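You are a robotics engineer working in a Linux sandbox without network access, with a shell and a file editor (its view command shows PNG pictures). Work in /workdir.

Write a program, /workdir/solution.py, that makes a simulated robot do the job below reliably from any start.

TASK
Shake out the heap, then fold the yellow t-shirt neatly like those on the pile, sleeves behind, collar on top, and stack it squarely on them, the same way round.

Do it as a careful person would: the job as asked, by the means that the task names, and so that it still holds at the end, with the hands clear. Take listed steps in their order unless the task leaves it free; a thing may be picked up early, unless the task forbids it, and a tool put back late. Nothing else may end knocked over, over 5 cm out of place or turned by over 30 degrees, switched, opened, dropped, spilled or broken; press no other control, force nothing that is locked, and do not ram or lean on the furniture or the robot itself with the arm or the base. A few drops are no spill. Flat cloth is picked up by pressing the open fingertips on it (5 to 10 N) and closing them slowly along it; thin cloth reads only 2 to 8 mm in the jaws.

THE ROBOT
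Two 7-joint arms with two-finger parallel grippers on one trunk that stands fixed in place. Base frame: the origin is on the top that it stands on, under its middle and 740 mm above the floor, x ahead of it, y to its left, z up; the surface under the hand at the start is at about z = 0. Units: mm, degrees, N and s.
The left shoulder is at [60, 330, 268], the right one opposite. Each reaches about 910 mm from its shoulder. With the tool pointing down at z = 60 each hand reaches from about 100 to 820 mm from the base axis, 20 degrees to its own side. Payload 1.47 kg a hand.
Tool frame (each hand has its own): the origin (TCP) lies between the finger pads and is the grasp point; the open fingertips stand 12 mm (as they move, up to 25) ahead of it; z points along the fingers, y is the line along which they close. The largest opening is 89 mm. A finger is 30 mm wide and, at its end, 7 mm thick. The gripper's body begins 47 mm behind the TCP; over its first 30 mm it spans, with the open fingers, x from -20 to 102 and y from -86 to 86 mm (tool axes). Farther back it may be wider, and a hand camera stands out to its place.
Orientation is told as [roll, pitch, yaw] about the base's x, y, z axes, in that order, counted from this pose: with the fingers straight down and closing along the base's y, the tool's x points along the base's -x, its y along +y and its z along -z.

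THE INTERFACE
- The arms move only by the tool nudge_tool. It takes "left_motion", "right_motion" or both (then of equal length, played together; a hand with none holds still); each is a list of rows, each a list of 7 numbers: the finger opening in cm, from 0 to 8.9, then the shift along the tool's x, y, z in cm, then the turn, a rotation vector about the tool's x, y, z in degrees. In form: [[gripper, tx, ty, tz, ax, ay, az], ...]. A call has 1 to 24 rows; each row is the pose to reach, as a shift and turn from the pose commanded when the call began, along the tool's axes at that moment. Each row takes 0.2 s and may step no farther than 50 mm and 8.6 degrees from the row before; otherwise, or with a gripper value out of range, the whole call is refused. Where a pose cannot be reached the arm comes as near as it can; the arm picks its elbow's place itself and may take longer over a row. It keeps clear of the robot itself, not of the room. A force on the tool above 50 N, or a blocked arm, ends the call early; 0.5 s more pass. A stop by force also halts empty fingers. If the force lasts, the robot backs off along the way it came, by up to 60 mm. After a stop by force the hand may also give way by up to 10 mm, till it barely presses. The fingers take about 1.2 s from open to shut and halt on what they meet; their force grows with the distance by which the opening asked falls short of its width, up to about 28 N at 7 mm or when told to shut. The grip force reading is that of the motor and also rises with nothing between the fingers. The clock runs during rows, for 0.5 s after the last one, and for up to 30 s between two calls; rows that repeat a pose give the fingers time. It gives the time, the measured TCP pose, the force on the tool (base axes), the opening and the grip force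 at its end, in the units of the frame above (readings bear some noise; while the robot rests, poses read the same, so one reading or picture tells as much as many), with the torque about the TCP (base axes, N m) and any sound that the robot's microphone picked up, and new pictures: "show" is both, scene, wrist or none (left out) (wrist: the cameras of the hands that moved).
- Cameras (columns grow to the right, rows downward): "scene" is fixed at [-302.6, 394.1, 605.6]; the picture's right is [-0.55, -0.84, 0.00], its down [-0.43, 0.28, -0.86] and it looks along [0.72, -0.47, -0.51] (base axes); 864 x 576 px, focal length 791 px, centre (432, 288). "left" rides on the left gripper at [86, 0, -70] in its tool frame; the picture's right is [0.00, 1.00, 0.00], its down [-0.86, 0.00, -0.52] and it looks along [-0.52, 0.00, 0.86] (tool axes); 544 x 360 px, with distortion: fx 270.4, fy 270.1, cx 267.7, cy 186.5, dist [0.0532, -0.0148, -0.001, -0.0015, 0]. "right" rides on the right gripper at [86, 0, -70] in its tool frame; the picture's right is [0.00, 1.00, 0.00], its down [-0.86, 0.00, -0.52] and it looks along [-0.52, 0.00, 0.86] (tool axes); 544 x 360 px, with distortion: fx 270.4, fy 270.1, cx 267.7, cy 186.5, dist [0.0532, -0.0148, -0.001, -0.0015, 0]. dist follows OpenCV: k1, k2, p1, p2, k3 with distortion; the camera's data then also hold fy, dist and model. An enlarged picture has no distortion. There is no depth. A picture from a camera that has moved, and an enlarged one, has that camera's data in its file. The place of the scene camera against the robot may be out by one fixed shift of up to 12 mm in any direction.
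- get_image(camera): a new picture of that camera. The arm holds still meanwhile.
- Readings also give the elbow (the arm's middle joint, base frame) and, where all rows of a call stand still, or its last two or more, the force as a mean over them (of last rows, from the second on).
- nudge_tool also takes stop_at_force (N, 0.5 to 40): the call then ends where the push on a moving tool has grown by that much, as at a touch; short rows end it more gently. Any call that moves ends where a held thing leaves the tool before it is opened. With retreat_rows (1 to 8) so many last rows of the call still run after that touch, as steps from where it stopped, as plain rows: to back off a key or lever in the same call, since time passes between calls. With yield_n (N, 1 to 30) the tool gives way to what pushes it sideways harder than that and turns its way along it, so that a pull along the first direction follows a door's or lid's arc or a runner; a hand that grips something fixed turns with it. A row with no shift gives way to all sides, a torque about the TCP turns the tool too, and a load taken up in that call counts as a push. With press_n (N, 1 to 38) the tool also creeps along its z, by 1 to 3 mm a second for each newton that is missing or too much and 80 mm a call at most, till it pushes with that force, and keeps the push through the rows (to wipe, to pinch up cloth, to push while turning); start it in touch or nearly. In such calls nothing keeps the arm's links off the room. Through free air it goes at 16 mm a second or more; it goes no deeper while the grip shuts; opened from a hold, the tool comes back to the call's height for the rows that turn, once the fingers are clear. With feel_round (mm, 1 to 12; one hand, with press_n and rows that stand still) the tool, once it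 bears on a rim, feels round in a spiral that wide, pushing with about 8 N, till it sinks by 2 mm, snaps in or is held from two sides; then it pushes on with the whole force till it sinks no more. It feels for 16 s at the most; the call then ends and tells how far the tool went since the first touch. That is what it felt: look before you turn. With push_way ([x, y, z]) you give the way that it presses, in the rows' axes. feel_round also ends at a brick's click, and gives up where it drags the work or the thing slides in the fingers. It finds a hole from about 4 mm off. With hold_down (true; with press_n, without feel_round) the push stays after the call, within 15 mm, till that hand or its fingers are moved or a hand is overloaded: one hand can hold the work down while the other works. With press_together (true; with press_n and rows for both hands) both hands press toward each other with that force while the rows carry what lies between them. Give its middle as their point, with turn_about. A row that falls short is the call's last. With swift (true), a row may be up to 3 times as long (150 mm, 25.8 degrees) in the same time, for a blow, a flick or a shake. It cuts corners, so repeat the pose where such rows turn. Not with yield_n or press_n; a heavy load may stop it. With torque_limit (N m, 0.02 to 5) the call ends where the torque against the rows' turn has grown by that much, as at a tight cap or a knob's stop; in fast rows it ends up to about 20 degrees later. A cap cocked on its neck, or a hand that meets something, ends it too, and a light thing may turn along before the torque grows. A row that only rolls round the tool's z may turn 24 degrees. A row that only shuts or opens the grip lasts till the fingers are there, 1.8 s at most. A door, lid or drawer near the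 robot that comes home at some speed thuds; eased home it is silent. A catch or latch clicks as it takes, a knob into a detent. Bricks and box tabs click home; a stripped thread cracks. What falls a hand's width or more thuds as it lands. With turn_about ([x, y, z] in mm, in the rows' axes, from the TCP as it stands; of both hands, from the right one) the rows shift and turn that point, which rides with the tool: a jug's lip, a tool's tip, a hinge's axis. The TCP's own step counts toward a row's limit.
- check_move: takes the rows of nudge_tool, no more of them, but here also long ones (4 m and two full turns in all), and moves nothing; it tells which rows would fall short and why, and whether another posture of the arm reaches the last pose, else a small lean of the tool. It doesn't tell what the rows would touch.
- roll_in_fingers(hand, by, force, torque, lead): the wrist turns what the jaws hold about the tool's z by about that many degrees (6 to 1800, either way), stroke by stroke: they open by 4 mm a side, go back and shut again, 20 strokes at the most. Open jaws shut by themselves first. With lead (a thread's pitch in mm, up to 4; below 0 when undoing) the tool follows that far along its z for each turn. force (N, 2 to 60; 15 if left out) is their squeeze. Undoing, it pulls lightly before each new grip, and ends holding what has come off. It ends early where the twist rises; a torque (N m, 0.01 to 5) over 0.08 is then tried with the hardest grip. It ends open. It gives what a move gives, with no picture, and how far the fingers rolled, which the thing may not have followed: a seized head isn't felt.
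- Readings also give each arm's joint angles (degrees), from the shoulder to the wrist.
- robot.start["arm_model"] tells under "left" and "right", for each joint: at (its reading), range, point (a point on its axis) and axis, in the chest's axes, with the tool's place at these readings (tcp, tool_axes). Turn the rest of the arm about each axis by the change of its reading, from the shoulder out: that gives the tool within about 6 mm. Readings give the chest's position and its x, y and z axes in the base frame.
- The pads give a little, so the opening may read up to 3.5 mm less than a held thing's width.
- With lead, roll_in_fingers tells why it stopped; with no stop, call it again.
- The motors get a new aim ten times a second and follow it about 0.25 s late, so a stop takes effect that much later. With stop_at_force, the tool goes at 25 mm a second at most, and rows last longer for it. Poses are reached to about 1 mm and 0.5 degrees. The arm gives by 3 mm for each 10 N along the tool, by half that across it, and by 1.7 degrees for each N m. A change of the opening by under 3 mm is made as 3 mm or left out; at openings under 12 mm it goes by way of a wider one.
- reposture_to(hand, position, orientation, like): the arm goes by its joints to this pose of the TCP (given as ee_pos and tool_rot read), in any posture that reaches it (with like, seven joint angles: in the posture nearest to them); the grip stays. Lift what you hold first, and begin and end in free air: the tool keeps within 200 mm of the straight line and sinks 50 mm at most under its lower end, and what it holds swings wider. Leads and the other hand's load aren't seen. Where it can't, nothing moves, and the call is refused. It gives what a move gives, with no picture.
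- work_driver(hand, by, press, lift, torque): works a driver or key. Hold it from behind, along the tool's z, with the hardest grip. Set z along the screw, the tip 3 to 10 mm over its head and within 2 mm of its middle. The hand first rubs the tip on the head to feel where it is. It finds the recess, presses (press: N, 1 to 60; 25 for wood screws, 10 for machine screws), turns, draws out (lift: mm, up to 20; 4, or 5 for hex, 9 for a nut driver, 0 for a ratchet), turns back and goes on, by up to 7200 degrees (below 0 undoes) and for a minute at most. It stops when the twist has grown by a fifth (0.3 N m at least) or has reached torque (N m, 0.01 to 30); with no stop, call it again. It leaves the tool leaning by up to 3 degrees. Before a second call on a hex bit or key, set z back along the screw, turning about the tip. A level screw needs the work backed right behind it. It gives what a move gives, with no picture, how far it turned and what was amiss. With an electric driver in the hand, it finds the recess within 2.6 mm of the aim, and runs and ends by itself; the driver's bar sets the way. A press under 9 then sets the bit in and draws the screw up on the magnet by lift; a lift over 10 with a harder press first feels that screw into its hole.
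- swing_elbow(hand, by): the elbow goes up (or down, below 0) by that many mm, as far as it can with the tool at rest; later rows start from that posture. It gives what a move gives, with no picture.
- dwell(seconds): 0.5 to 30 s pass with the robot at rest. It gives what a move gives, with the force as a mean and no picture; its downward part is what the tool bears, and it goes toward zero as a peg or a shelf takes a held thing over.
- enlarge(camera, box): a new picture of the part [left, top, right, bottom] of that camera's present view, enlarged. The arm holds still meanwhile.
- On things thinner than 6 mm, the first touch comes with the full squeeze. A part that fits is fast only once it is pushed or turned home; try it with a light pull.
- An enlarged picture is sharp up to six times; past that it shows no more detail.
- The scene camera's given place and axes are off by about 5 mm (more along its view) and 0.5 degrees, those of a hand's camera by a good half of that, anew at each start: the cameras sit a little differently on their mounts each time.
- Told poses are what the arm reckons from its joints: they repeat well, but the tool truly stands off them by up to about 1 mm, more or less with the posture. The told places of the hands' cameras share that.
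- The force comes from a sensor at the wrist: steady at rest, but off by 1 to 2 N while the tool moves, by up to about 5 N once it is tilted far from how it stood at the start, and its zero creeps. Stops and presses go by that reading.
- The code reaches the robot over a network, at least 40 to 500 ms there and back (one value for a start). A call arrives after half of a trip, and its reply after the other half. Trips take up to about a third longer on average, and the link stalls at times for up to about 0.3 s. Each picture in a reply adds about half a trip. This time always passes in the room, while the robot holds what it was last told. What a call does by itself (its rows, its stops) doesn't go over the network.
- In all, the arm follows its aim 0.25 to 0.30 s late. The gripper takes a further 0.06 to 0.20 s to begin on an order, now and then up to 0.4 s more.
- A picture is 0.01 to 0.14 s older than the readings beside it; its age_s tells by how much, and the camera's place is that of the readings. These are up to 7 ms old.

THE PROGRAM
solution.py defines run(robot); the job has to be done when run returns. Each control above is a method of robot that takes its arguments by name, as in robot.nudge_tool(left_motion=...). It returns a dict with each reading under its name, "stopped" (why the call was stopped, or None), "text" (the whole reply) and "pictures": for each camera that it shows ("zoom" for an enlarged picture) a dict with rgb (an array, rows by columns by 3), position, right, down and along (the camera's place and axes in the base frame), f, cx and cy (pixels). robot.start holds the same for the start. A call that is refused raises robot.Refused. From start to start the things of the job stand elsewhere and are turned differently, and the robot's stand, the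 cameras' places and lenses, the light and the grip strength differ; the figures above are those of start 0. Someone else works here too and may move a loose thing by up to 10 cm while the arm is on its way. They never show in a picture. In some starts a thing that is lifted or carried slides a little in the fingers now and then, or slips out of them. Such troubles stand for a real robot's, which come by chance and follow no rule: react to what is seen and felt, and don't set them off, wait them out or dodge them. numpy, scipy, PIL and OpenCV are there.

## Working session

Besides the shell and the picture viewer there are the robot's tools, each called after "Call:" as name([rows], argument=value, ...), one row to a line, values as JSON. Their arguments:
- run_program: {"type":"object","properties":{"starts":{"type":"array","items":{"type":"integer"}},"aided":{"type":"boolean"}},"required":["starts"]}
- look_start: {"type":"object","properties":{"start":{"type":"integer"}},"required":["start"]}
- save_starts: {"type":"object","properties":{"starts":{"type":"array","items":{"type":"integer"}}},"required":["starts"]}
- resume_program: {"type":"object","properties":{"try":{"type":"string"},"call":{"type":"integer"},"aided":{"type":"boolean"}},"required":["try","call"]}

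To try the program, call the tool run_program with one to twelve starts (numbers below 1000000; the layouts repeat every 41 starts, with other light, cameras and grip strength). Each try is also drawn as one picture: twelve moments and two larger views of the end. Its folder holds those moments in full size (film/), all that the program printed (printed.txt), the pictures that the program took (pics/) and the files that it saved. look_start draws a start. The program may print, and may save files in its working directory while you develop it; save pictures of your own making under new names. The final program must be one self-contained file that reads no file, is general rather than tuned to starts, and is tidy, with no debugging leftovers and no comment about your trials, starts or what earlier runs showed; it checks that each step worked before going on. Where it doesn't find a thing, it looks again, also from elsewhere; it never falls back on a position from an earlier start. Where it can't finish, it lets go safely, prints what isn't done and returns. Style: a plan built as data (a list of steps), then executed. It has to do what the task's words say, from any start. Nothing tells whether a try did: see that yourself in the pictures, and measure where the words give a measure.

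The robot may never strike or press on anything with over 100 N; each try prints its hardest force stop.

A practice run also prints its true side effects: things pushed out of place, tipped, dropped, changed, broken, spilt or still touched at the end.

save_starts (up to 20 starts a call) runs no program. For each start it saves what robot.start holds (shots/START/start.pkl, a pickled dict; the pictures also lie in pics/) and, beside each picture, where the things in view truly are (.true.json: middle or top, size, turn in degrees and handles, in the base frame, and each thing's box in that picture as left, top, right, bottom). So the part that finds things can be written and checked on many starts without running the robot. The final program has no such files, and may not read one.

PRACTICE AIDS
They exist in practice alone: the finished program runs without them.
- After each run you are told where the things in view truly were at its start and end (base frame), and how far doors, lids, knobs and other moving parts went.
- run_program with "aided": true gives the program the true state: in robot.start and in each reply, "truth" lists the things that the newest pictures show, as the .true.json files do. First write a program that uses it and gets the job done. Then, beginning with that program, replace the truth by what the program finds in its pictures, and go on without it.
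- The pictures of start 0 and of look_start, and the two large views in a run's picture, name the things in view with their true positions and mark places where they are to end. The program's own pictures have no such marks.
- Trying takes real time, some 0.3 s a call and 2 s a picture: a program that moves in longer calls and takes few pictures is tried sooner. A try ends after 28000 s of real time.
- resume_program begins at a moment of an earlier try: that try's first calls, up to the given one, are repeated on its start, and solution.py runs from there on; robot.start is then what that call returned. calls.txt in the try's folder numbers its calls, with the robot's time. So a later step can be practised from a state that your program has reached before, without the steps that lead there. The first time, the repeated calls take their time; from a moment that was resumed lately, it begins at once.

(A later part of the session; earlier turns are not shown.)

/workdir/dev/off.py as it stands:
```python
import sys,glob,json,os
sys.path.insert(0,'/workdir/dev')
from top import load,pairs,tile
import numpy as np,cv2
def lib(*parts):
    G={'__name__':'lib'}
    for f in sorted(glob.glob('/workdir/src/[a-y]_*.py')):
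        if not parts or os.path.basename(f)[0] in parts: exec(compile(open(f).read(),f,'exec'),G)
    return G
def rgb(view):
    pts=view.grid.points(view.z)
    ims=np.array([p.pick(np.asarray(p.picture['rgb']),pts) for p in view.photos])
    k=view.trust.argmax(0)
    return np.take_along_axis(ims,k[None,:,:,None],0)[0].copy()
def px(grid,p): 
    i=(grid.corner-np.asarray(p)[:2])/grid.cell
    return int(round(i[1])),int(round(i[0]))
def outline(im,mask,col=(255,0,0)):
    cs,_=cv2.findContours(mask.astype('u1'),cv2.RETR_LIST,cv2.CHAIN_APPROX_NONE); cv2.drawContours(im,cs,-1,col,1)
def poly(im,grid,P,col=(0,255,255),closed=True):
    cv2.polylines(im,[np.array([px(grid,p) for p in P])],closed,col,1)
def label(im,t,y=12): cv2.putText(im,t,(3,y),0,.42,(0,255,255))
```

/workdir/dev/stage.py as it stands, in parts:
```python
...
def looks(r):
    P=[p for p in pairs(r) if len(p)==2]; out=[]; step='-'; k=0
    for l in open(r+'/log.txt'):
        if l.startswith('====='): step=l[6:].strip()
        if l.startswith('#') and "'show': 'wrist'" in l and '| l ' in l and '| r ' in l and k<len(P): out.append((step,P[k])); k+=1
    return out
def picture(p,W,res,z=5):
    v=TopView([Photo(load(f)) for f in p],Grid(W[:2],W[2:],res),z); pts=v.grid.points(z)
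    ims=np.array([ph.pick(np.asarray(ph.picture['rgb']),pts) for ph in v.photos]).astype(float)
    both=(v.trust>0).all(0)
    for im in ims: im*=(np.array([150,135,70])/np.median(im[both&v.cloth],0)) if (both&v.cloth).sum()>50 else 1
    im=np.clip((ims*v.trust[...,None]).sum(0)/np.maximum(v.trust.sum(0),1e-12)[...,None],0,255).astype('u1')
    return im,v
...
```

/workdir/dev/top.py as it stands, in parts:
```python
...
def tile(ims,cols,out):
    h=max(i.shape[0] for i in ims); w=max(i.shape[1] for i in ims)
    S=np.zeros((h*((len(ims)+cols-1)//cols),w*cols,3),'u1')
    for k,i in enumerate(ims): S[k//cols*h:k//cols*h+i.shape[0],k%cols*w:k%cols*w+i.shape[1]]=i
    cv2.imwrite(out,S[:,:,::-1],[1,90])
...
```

View /workdir/pics/b.jpg

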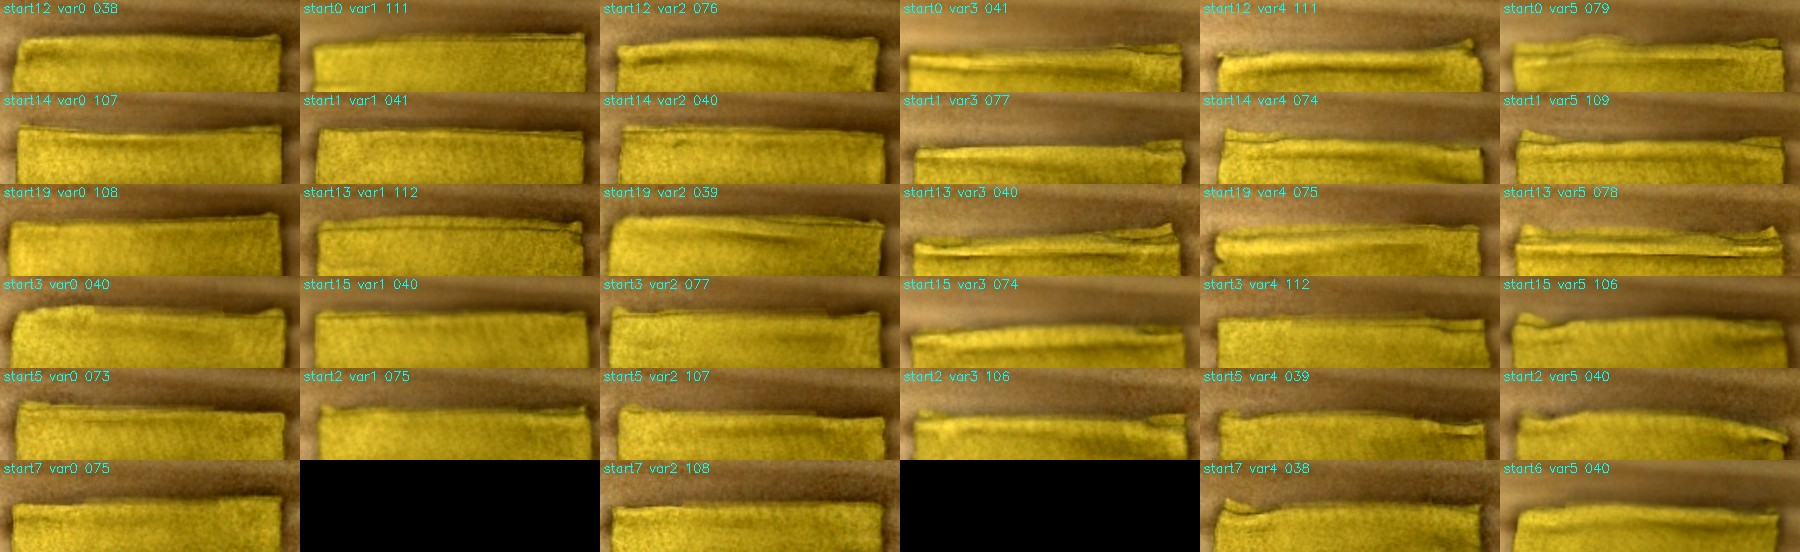

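View /workdir/pics/a.jpg

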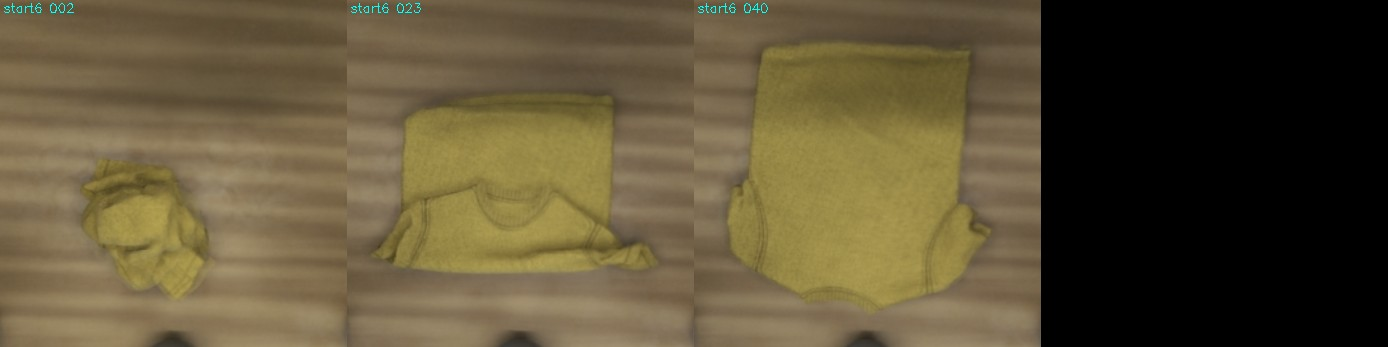

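```bash
cd /workdir && python - <<'E'
import sys,glob; sys.path.insert(0,'/workdir/dev')
from stage import *
ims=[]
def add(p,W,t,flip):
    im,v=picture(p,W,1.2); im=np.clip((im.astype(float)-60)*1.9,0,255).astype('u1'); im=im[::-1].copy() if flip else im; label(im,t); ims.append(im)
R=sorted(glob.glob('runs/035_*'))
for r in R:
    L=looks(r); k=[i for i,(n,p) in enumerate(L) if n.startswith('spread')][0]
    add(L[k-1][1],(190,300,-180,180),r[9:]+' before',1); add(L[k][1],(60,170,-180,180),r[9:]+' after',1)
for r in sorted(glob.glob('runs/036_*'))[:6]:
    L=looks(r); k=[i for i,(n,p) in enumerate(L) if n.startswith('var')][0]
    add(L[k-1][1],(370,480,-180,180),r[9:]+' A before',0); add(L[k][1],(440,550,-180,180),r[9:]+' '+L[k][0][:4],0)
tile(ims,6,'/workdir/pics/a.jpg')
E
grep -h -B3 -A1 "press_n" runs/035_start{4,5}/log.txt | grep -v "rooms\|truth" | cut -c1-220 | sed -n 5,12p
```

```text
--
#28 [350s t=60.7] nudge {'swift': True}  | l [256, 111, 112] [0, 0, 88] F[-0.1, -0.2, 0.2] w40.3 e18 j52,-24,-4,161,-3,43,-42 | r [247, -144, 112] [0, 0, -92] F[-0.2, -0.4, 0.0] w39.7 e-9 j49,-32,-5,167,-4,45,-41
#29 [354s t=62.2] nudge   | l [255, 112, 30] [0, 0, 89] F[-0.6, 0.0, 0.2] w40.3 e73 j52,-7,-4,165,-2,22,-42 | r [248, -145, 31] [0, 0, -91] F[0.1, -0.7, -0.3] w39.7 e55 j49,-13,-6,170,-3,22,-42
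#30 [369s t=64.2] nudge {'press_n': 7}  | l [276, 110, 27] [0, 0, 89] F[-2.3, -0.8, 7.9] w3.8 e85 j51,-4,-6,162,-1,21,-45 | r [270, -144, 27] [0, 0, -91] F[-1.5, 0.2, 6.8] w3.8 e70 j48,-9,-8,168,-3,21,-45
#31 [395s t=67.1] nudge   | l [311, 129, 463] [0, 0, 90] F[-0.3, -0.3, -0.7] w3.8 e17 j48,-24,-6,101,-2,103,-48 | r [311, -128, 463] [0, 0, -90] F[0.4, -0.4, -0.7] w3.8 e15 j46,-24,-5,101,-2,103,-49
--
#40 [491s t=88.1] nudge {'swift': True}  | l [132, -147, 112] [0, 0, 0] F[-0.5, -0.3, -0.2] w40.3 e68 j90,12,-9,124,3,45,-101 | r [402, -190, 112] [0, 0, 180] F[0.0, -0.4, -0.3] w40.3 e76 j48,-9,-26,147,-6,41,28
#41 [496s t=89.5] nudge   | l [132, -146, 31] [0, 0, 0] F[-0.6, -0.1, 0.2] w40.3 e65 j92,22,-10,126,7,34,-103 | r [400, -188, 31] [0, 0, 180] F[-0.1, -0.4, 0.4] w40.3 e127 j49,6,-25,150,5,26,19
```

View /workdir/pics/a.jpg

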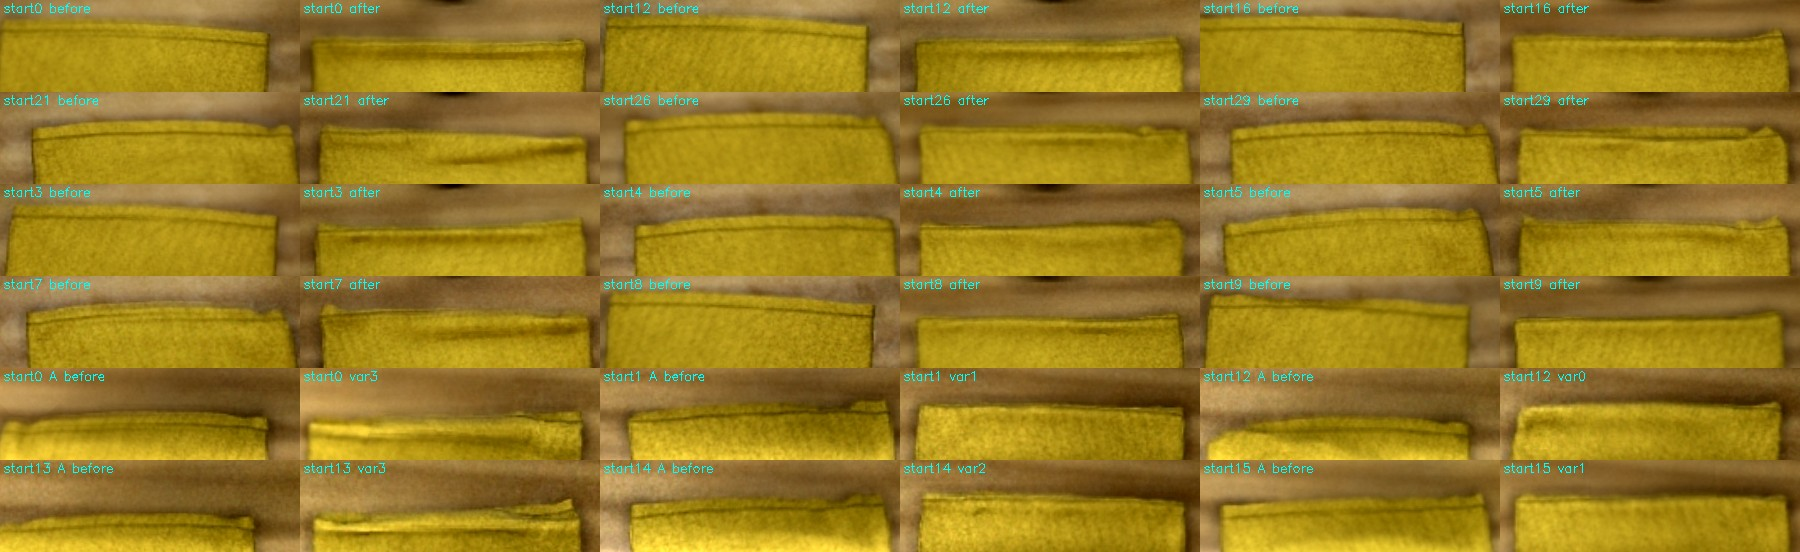

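```bash
cd /workdir && python - <<'E'
import sys,glob; sys.path.insert(0,'/workdir/dev')
from stage import *
ims=[]
for r in sorted(glob.glob('runs/036_*')):
    L=looks(r)
    for k in [i for i,(n,p) in enumerate(L) if n.startswith('var')]:
        im,v=picture(L[k-1][1],(150,490,-250,250),2.2); im=np.clip((im.astype(float)-50)*1.7,0,255).astype('u1'); label(im,r[9:]+f' {k}'); ims.append(im)
tile(ims,9,'/workdir/pics/a.jpg')
E
grep -A9 "stop_at_force" runs/036_start6/log.txt | cut -c1-60,150-330 | head -12
```

```text
#10 [255s t=26.5] nudge {'stop_at_force': 2} STOP stopped inpose now lies on the row's line, as far along as the tool got | l [311, 203, 410] [-4, 0, -93] F[0.2, -2.1, -0.4] w5.7 e-43 j21,-32,3,115,3,101,111 | r [311, -203, 410] [-5, 0, -92]
#11 [287s t=28.6] nudge {'swift': True}  | l [310, 198, 410]-5, 0, -93] F[0.2, 0.9, -0.5] w6.1 e-21 j38,-31,-8,114,-2,101,-56
#12 [326s t=32.1] nudge   | l [425, 197, 270] [0, 0, -93] F[0.9, -0.4] w6.1 e35 j38,-18,-16,128,-5,70,-63
#13 [369s t=35.4] nudge   | l [182, 198, 34] [-13, -1, -92] 0.8, 0.7, -0.1] w6.1 e11 j47,-26,-10,178,7,39,-55
#14 [403s t=37.9] nudge   | l [182, 198, 35] [-13, -1, -92] [0.6, -0.2, 0.0] w45.1 e11 j47,-26,-10,178,7,39,-55
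#15 [422s t=39.6] nudge   | l [183, 197, 119] [-28, -1, -92] F[1.0, -0.2, -0.5] w45.1 e-9 j44,-31,-15,164,8,70,-59
#17 [433s t=45.0] nudge {'show': 'wrist', 'swift': True}  | 331, -107, 438] [0, 26, 0] F[1.0, -0.6, -0.5] w88.8 e100 j61,-2,-31,84,14,121,-145
    truth [[378.0, 142.0, 2.0], [417.0, -143.0, 2.0], [169.0417.0, -143.0, 2.0], [383.0, 176.0, 15.0]] neck [276.0, 9.0, 6.0] open 0.6 top 35.0
LOOK [279.7, 16.2] 84706
===== var5 {'inset': 28, 'lean': 20, 'back': 0}
```

View /workdir/pics/a.jpg

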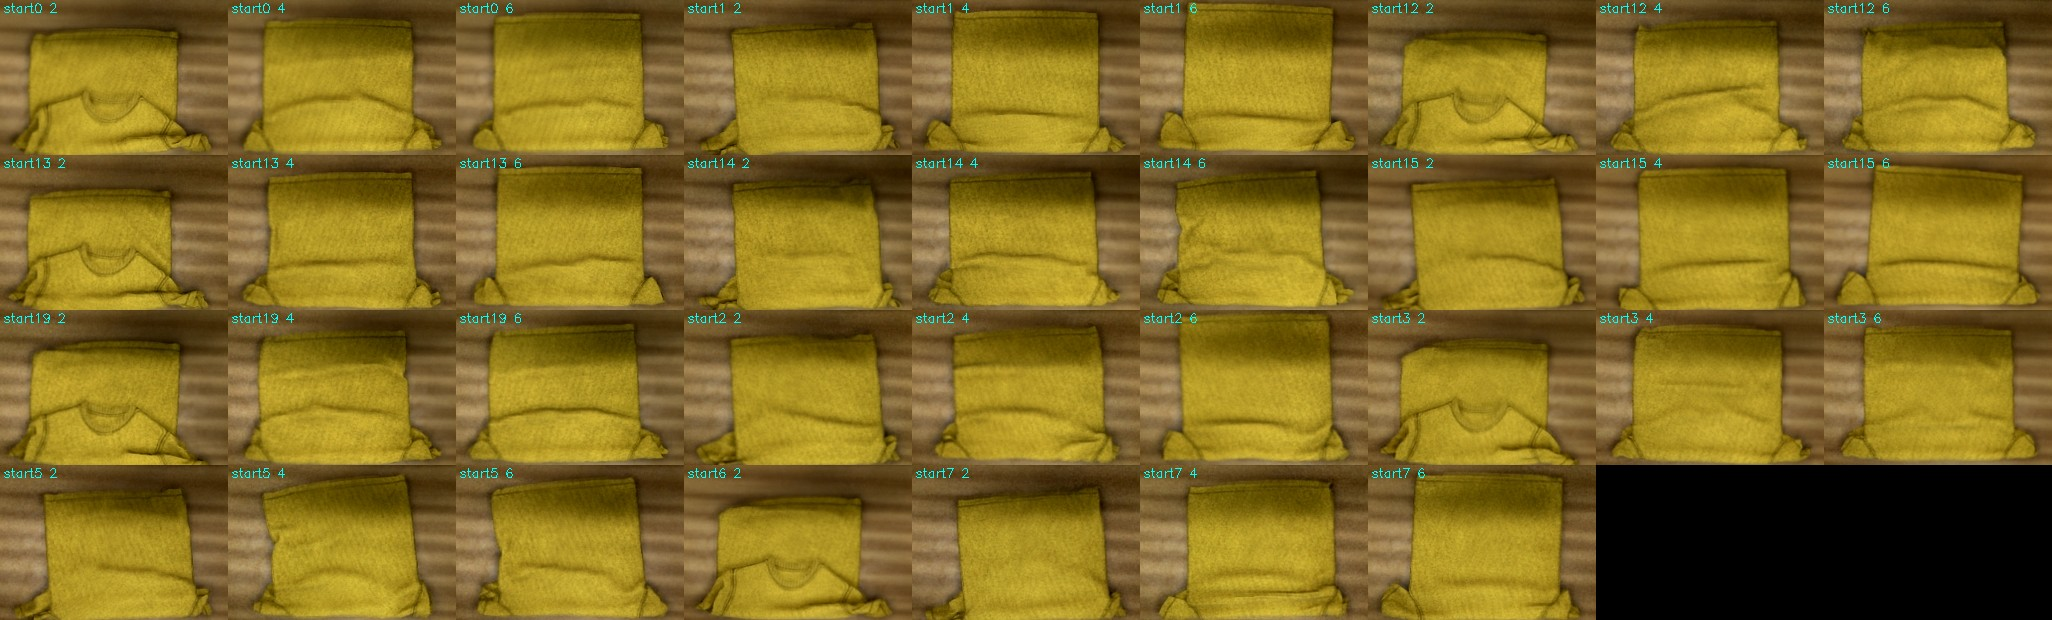

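```bash
cd /workdir && ls && wc -l src/* dev/*.py dev/*.sh
```

```text
dev
pics
runs
shots
solution.py
src
start0
   280 src/a_arms.py
   101 src/b_vision.py
   100 src/c_shapes.py
   195 src/d_hands.py
   180 src/e_pile.py
   174 src/f_folder.py
   217 src/g_job.py
    10 dev/aid1.py
    83 dev/base0.py
    12 dev/chroma.py
    84 dev/dbg.py
    31 dev/dbg2.py
   193 dev/e1.py
    61 dev/e2.py
   135 dev/e3.py
    59 dev/e4.py
    44 dev/e5.py
    71 dev/e6.py
    61 dev/e7.py
    16 dev/ends.py
    19 dev/faces.py
    10 dev/faces2.py
    52 dev/fake.py
    37 dev/hem1.py
     9 dev/hemview.py
    36 dev/kin.py
    11 dev/looks.py
    22 dev/off.py
     5 dev/only_pile.py
    35 dev/ortho.py
    11 dev/p1.py
     8 dev/pv.py
    11 dev/rgbview.py
    14 dev/roomview.py
     9 dev/sheet.py
    45 dev/sim.py
    24 dev/stage.py
    33 dev/stagemap.py
    14 dev/strips.py
     9 dev/sv.py
    10 dev/t1.py
    11 dev/t2.py
    21 dev/t3.py
    19 dev/t4.py
    32 dev/top.py
    20 dev/why.py
     1 dev/pilecases.sh
     1 dev/pilelog.sh
     3 dev/simall.sh
  2639 total
```

```bash
cd /workdir && cat src/a_arms.py src/b_vision.py
```

```text
"""Shakes out a heaped t-shirt, folds it and stacks it on a pile of folded ones.

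Lengths are in mm, angles in degrees and forces in N, all in the base frame.
"""
from collections import namedtuple
from contextlib import suppress
from functools import partial

import cv2
import numpy as np
from scipy import ndimage, optimize
from scipy.spatial.transform import Rotation

HANDS = ("left", "right")
SIDE = {"left": 1, "right": -1}
OTHER = {"left": "right", "right": "left"}
SHOULDER = {hand: np.array([60.0, 330.0 * SIDE[hand]]) for hand in HANDS}
DOWN = np.diag([-1.0, 1.0, -1.0])
YAW_MIDDLE = 140
MAX_ROWS = 24
OPEN = 89
WORKPLACE_X = (-180, 630)


class Setback(Exception):
    """A step did not work; the shirt has to be looked at again."""


def heading(angle):
    return np.array([np.cos(np.radians(angle)), np.sin(np.radians(angle))])


def angle_of(vector):
    return np.degrees(np.arctan2(vector[1], vector[0]))


def unit(vector):
    return np.asarray(vector, float) / max(np.linalg.norm(vector), 1e-9)


def across(vector):
    return np.array([-vector[1], vector[0]])


def wrap(angle, middle=0.0, period=360):
    return (angle - middle + period / 2) % period - period / 2 + middle


def finger_reach(opening):
    """How far the fingertips stand ahead of the TCP at this opening."""
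    return np.sqrt(55.0**2 - ((opening - 18) / 2) ** 2) - 30


class Pose(namedtuple("Pose", "x y z yaw lean_x lean_y grip")):
    """A hand's pose: the lean tips the wrist toward that horizontal direction."""

    @classmethod
    def at(cls, xy, z, yaw, lean=(0, 0), grip=0):
        return cls(xy[0], xy[1], z, yaw, lean[0], lean[1], grip)

    @property
    def xy(self):
        return np.array(self[:2])

    @property
    def place(self):
        return np.array(self[:3])

    @property
    def lean(self):
        return np.array(self[4:6])

    @property
    def axes(self):
        tip = Rotation.from_rotvec([-self.lean_y, self.lean_x, 0], degrees=True)
        return (tip * Rotation.from_euler("z", self.yaw, degrees=True)).as_matrix() @ DOWN

    def but(self, xy=None, lean=None, **fields):
        if xy is not None:
            fields.update(x=xy[0], y=xy[1])
        if lean is not None:
            fields.update(lean_x=lean[0], lean_y=lean[1])
        return self._replace(**fields)

    def raised(self, by):
        return self._replace(z=self.z + by)


class Arm:
    """One arm's geometry, to foresee its postures and the room that it takes up."""

    HAND_BALLS = np.array([[86, 0, -70, 27], [60, 0, -105, 15], [0, 28, -75, 38], [0, -28, -75, 38], [0, 0, -130, 50],
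                           [0, 0, -195, 52], [0, 0, -262, 55], [0, 0, -25, 20], [0, 0, -25, 20]], float)
    ARM_RADII = [62, 52, 52, 58, 96]
    RADII = np.r_[HAND_BALLS[:, 3], ARM_RADII]

    def __init__(self, model, chest):
        self.zero, self.limits = np.array(model["at"]), np.array(model["range"])
        self.points = np.array(model["point"]) + chest
        self.spins = np.array([unit(axis) for axis in model["axis"]])
        self.skews = np.cross(np.eye(3), self.spins[:, None])
        self.tcp, self.tool = np.array(model["tcp"]) + chest, np.array(model["tool_axes"]).T

    def chain(self, joints):
        """The tool's place and axes, and each joint's point and axis."""
        turn, shift, points, spins = np.eye(3), np.zeros(3), [], []
        for angle, point, spin, skew in zip(np.radians(joints - self.zero), self.points, self.spins, self.skews):
            points.append(turn @ point + shift)
            spins.append(turn @ spin)
            turn = turn @ (np.eye(3) + np.sin(angle) * skew + (1 - np.cos(angle)) * skew @ skew)
            shift = points[-1] - turn @ point
        return turn @ self.tcp + shift, turn @ self.tool, np.array(points), np.array(spins)

    def step(self, joints, goal_place, goal_axes, elbow_lift=0.0):
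        """The least change of the joints toward a tool pose, with a swing that raises the elbow."""
        place, axes, points, spins = self.chain(joints)
        error = np.r_[(goal_place - place) / 1000, np.cross(axes.T, goal_axes.T).sum(0) / 2]
        rates = np.hstack([np.cross(spins, place - points) / 1000, spins]).T
        swing = elbow_lift * np.r_[np.cross(spins[:3], points[3] - points[:3])[:, 2] / 1000, np.zeros(4)]
        change = swing + rates.T @ np.linalg.solve(rates @ rates.T + 1e-5 * np.eye(6), error - rates @ swing)
        return joints + np.degrees(change), points, spins

    def elbow_raised(self, joints):
        place, axes = self.chain(joints)[:2]
        for _ in range(40):
            joints = self.step(joints, place, axes, 2.0)[0]
        return joints

    def solve(self, joints, pose, elbow_lift=0.0):
        """The joints that reach a pose, starting from a rough guess."""
        for _ in range(30):
            change = self.step(joints, pose.place, pose.axes, elbow_lift)[0] - joints
            joints = joints + change * min(1, 15 / max(np.abs(change).max(), 1e-9))
        return joints

    def balls(self, joints, grip):
        """The middles of the balls that cover the hand, the forearm and the elbow."""
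        place, axes, points, spins = self.chain(joints)
        hand = self.HAND_BALLS[:, :3].copy()
        hand[-2:, 1] = grip / 2 + 22, -grip / 2 - 22
        wrist, elbow = points[4], points[3]
        forearm = spins[4] * np.sign(spins[4] @ (elbow - wrist))
        return np.vstack([place + hand @ axes.T, wrist + np.outer([0, 90, 180, 270], forearm), elbow])

    def follow(self, joints, track):
        """The joints at a track's end, the balls that cover the arm along it, and its least distance from a stop."""
        balls, slack = [], np.inf
        for pose in track:
            goal = pose.axes
            joints = self.step(self.step(joints, pose.place, goal)[0], pose.place, goal)[0]
            slack = min(slack, (joints - self.limits[:, 0]).min(), (self.limits[:, 1] - joints).min())
            balls.append(self.balls(joints, pose.grip))
        return joints, np.array(balls), slack


def fixed_balls():
    """The camera pole with its bracket, and the arms' feet and shoulders, as (x, y, z, radius)."""
    pole = [[0, 0, 20, 52], [35, 0, 65, 35]] + [[-0.25 * z, 0, 70 + z, 30] for z in range(0, 700, 50)]
    feet = [[*SHOULDER[hand], z, radius] for hand in HANDS for z, radius in ((30, 64), (110, 58), (190, 60), (268, 85))]
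    return np.array(pole + feet, float)


def room_left(balls):
    """The least gap between the arms, and from them to the trunk, the table and the bounds of the workplace."""
    fixed, radii = fixed_balls(), Arm.RADII
    left, right = balls["left"], balls["right"]
    gaps = [(np.linalg.norm(left[:, :, None] - right[:, None], axis=3) - radii[:, None] - radii).min()]
    for arm in (left, right):
        hand = arm[:, :len(Arm.HAND_BALLS)]
        gaps += [(np.linalg.norm(hand[:, :, None] - fixed[:, :3], axis=3) - Arm.HAND_BALLS[:, 3:] - fixed[:, 3]).min(),
                 (arm[..., 0] - radii).min() - WORKPLACE_X[0], WORKPLACE_X[1] - (arm[..., 0] + radii).max(),
                 (hand[:, 0, 2] - radii[0]).min()]
    return min(gaps)


class Arms:
    """Moves the hands along way points given in the base frame."""

    def __init__(self, robot):
        self.robot = robot
        self.reply = robot.start
        self.arm = {hand: Arm(robot.start["arm_model"][hand], robot.start["chest position"]) for hand in HANDS}
        self.pose = {}
        for hand in HANDS:
            width = self.width(hand)
            self.read_pose(hand, YAW_MIDDLE * SIDE[hand], min(width, OPEN) if width > 20 else 0)

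    def width(self, hand):
        return self.reply[hand + "_width"]

    def read_pose(self, hand, yaw_near, grip):
        """Takes the commanded pose from the readings, allowing for the arm's give."""
        axes = Rotation.from_euler("xyz", self.reply[hand + "_tool_rot"], degrees=True).as_matrix() @ DOWN
        place = np.array(self.reply[hand + "_ee_pos"], float)
        force = np.array(self.reply[hand + "_force"], float)
        if np.linalg.norm(force) > 4:
            place -= 0.15 * (force + axes[:, 2] * (force @ axes[:, 2]))
        lean = -unit(axes[:2, 2]) * np.degrees(np.arccos(np.clip(-axes[2, 2], -1, 1)))
        spin = Pose(0, 0, 0, 0, *lean, 0).axes @ DOWN
        yaw = angle_of((spin.T @ axes @ DOWN)[:2, 0])
        self.pose[hand] = Pose(*place, wrap(yaw, yaw_near), *lean, grip)

    def joints(self, hand):
        return np.array(self.reply[hand + "_joint angles"], float)

    def rows(self, hand, poses):
        start, rows, last = self.pose[hand], [], np.zeros(3)
        back = start.axes.T
        for pose in poses:
            turn = Rotation.from_matrix(back @ pose.axes).as_rotvec(degrees=True)
            last = min(turn, turn - 360 * unit(turn), key=lambda option: np.linalg.norm(option - last))
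            rows.append([float(pose.grip) / 10, *(back @ (pose.place - start.place) / 10).tolist(), *last.tolist()])
        return rows

    def divide(self, ways, step, turn, starts=None):
        """Cuts the hands' way points into rows that they pass together."""
        tracks = {hand: [(starts or self.pose)[hand]] for hand in ways}
        for goals in zip(*ways.values()):
            legs = [(np.array(tracks[hand][-1]), np.array(goal)) for hand, goal in zip(ways, goals)]
            count = max(max(np.linalg.norm((b - a)[:3]) / step, np.linalg.norm((b - a)[3:6]) / turn) for a, b in legs)
            count = max(1, int(np.ceil(count)))
            for hand, (a, b) in zip(ways, legs):
                tracks[hand] += [Pose(*(a + (b - a) * k / count)[:6], b[6]) for k in range(1, count + 1)]
        return {hand: track[1:] for hand, track in tracks.items()}

    def room(self, *stages, postures=None):
        """The least gap on these ways, with the elbows raised between stages; a joint near its stop counts as one.

        A hand with a posture, (pose, joints), starts from there.
        """
        poses, joints, gaps = dict(self.pose), {hand: self.joints(hand) for hand in HANDS}, []
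        for hand, posture in (postures or {}).items():
            poses[hand], joints[hand] = posture
        for number, ways in enumerate(stages):
            tracks, balls = self.divide(ways, 45, 14, poses), {}
            for hand in HANDS:
                if number and hand in ways:
                    joints[hand] = self.arm[hand].elbow_raised(joints[hand])
                track = tracks.get(hand, [poses[hand]])
                joints[hand], balls[hand], slack = self.arm[hand].follow(joints[hand], track)
                poses[hand] = track[-1]
                gaps += [12 + 2 * slack] if hand in ways else []
            gaps.append(room_left(balls))
        return min(gaps)

    def raise_elbow(self, hand):
        arm, joints = self.arm[hand], self.joints(hand)
        if np.linalg.norm(arm.chain(arm.elbow_raised(joints))[2][3] - arm.chain(joints)[2][3]) > 25:
            self.reply = self.robot.swing_elbow(hand=hand, by=200)
            self.read_pose(hand, self.pose[hand].yaw, self.pose[hand].grip)

    def reachable(self, ways):
        tracks = self.divide(ways, 1e4, 60)
        motion = {hand + "_motion": self.rows(hand, track) for hand, track in tracks.items()}
        try:
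            return "fall short" not in self.robot.check_move(**motion)["text"]
        except self.robot.Refused:
            return False

    def play(self, tracks, **options):
        motion = {hand + "_motion": self.rows(hand, track) for hand, track in tracks.items()}
        self.reply = self.robot.nudge_tool(**motion, **options)
        for hand, track in tracks.items():
            self.read_pose(hand, track[-1].yaw, track[-1].grip)

    def move(self, ways, step=45, turn=7.5, show="none", **options):
        """Follows the way points; raises Setback if the hands do not get there."""
        tracks = self.divide(ways, step, turn)
        count = len(next(iter(tracks.values())))
        for part in np.array_split(np.arange(count), -(-count // MAX_ROWS)):
            piece = {hand: track[part[0]:part[-1] + 1] for hand, track in tracks.items()}
            shown = show if part[-1] == count - 1 else "none"
            self.play(piece, show=shown, **options)
            if "left the tool" in (self.reply["stopped"] or "") and all(track[-1].grip for track in piece.values()):
                self.play(self.divide({hand: track[-1:] for hand, track in piece.items()}, step, turn), show=shown, **options)
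            if self.reply["stopped"]:
                raise Setback(self.reply["stopped"])
            for hand, track in piece.items():
                if np.linalg.norm(self.pose[hand].place - track[-1].place) > 10:
                    raise Setback(f"the {hand} hand did not reach its place")


def project(picture, points):
    """Picture columns and rows of base-frame points; -1 behind the camera."""
    rays = points - np.asarray(picture["position"])
    depth = rays @ np.asarray(picture["along"])
    ahead = depth > 1
    depth = np.where(ahead, depth, 1)
    x, y = rays @ np.asarray(picture["right"]) / depth, rays @ np.asarray(picture["down"]) / depth
    if picture.get("dist") is not None:
        k1, k2, p1, p2, k3 = picture["dist"]
        r = np.minimum(x * x + y * y, 2.5)
        gain = 1 + k1 * r + k2 * r**2 + k3 * r**3
        x, y = x * gain + 2 * p1 * x * y + p2 * (r + 2 * x * x), y * gain + p1 * (r + 2 * y * y) + 2 * p2 * x * y
    columns = picture["f"] * x + picture["cx"]
    rows = picture.get("fy", picture["f"]) * y + picture["cy"]
    return np.where(ahead, columns, -1).astype(np.float32), np.where(ahead, rows, -1).astype(np.float32)


class Grid:
    """A level window seen from above: rows run against x, columns against y."""

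    def __init__(self, x_range, y_range, cell):
        self.corner, self.cell = np.array([x_range[1], y_range[1]], float), cell
        self.x, self.y = np.meshgrid(np.arange(x_range[1], x_range[0], -cell),
                                     np.arange(y_range[1], y_range[0], -cell), indexing="ij")

    def points(self, z):
        return np.dstack([self.x, self.y, np.full(self.x.shape, z)])

    def places(self, mask):
        return np.column_stack([self.x[mask], self.y[mask]])

    def sample(self, layer, places):
        index = (self.corner - np.asarray(places, float)) / self.cell
        return ndimage.map_coordinates(layer, np.moveaxis(np.atleast_2d(index), -1, 0), output=float, order=1,
                                       mode="nearest")

    def fill(self, outline):
        mask = np.zeros(self.x.shape, np.uint8)
        index = (self.corner - outline)[:, ::-1] / self.cell
        return cv2.fillPoly(mask, [np.round(index * 8).astype(np.int32)], 1, shift=3) > 0


class Photo:
    """A hand camera's picture, with how yellow each pixel is against the wooden top."""

    YELLOW_OVER_WOOD = 0.43
    FINGER_ROW = 205

    def __init__(self, picture):
        self.picture = picture
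        rgb = cv2.GaussianBlur(np.asarray(picture["rgb"], np.float32), (0, 0), 0.8) + 2
        self.light = np.log(rgb[..., 0] + rgb[..., 1])
        self.green = np.log(rgb[..., 1] / rgb[..., 0])
        tint = self.green + np.log(rgb[..., 1] / rgb[..., 2])
        rows, columns = np.indices(tint.shape)
        height, width = tint.shape
        inside = (np.minimum(rows, height - 1 - rows) > 1) & (np.minimum(columns, width - 1 - columns) > 1)
        self.trust = (inside * np.exp(-np.hypot(columns - width / 2, rows - height / 2) / 50)).astype(np.float32)
        bench = Grid((110, 330), picture["position"][1] + np.array([-330, 330]), 8).points(0)
        clear = self.pick(self.trust * (rows < self.FINGER_ROW), bench) > 0
        tints, greens, lights = (self.pick(layer, bench)[clear] for layer in (tint, self.green, self.light))
        wood = np.abs(tints - np.percentile(tints, 15)) < 0.15
        self.yellow = (tint - np.median(tints[wood])) / self.YELLOW_OVER_WOOD
        self.green -= np.median(greens[wood])
        dark = (self.light < np.median(lights[wood]) - 0.8) & (self.yellow < 0.5)
        fingers = ndimage.binary_opening((rows > self.FINGER_ROW) & (dark | (self.yellow < -0.4)), iterations=2)
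        self.trust[ndimage.distance_transform_edt(~fingers) < 9] = 0

    def pick(self, layer, points):
        return cv2.remap(layer, *project(self.picture, points), cv2.INTER_LINEAR)


class TopView:
    """Photos laid together on a level plane."""

    def __init__(self, photos, grid, z=3):
        self.photos, self.grid, self.z = photos, grid, z
        points = grid.points(z)
        self.trust = np.array([photo.pick(photo.trust, points) for photo in photos])
        self.seen = self.trust.max(0) > 0
        self.yellow = self.blend([photo.pick(photo.yellow, points) for photo in photos])
        self.green = self.blend([photo.pick(photo.green, points) for photo in photos])
        self.lights = [photo.pick(photo.light, points) for photo in photos]
        self.cloth = ndimage.binary_opening(self.seen & (self.yellow > 0.55), iterations=2)

    def blend(self, layers):
        return (np.array(layers) * self.trust).sum(0) / np.maximum(self.trust.sum(0), 1e-12)

    def patches(self, least_area=6000):
        """The separate pieces of cloth in view, the largest first."""
        labels, count = ndimage.label(self.cloth)
        areas = ndimage.sum(self.cloth, labels, range(1, count + 1)) * self.grid.cell**2
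        return [ndimage.binary_fill_holes(labels == k + 1) for k in np.argsort(-areas) if areas[k] > least_area]

    def creases(self):
        """Thin dark lines, such as seams and edges, as a share of the brightness."""
        fine, wide = 1.5 / self.grid.cell, 6 / self.grid.cell
        return self.blend([cv2.GaussianBlur(light, (0, 0), wide) - cv2.GaussianBlur(light, (0, 0), fine)
                           for light in self.lights])
```

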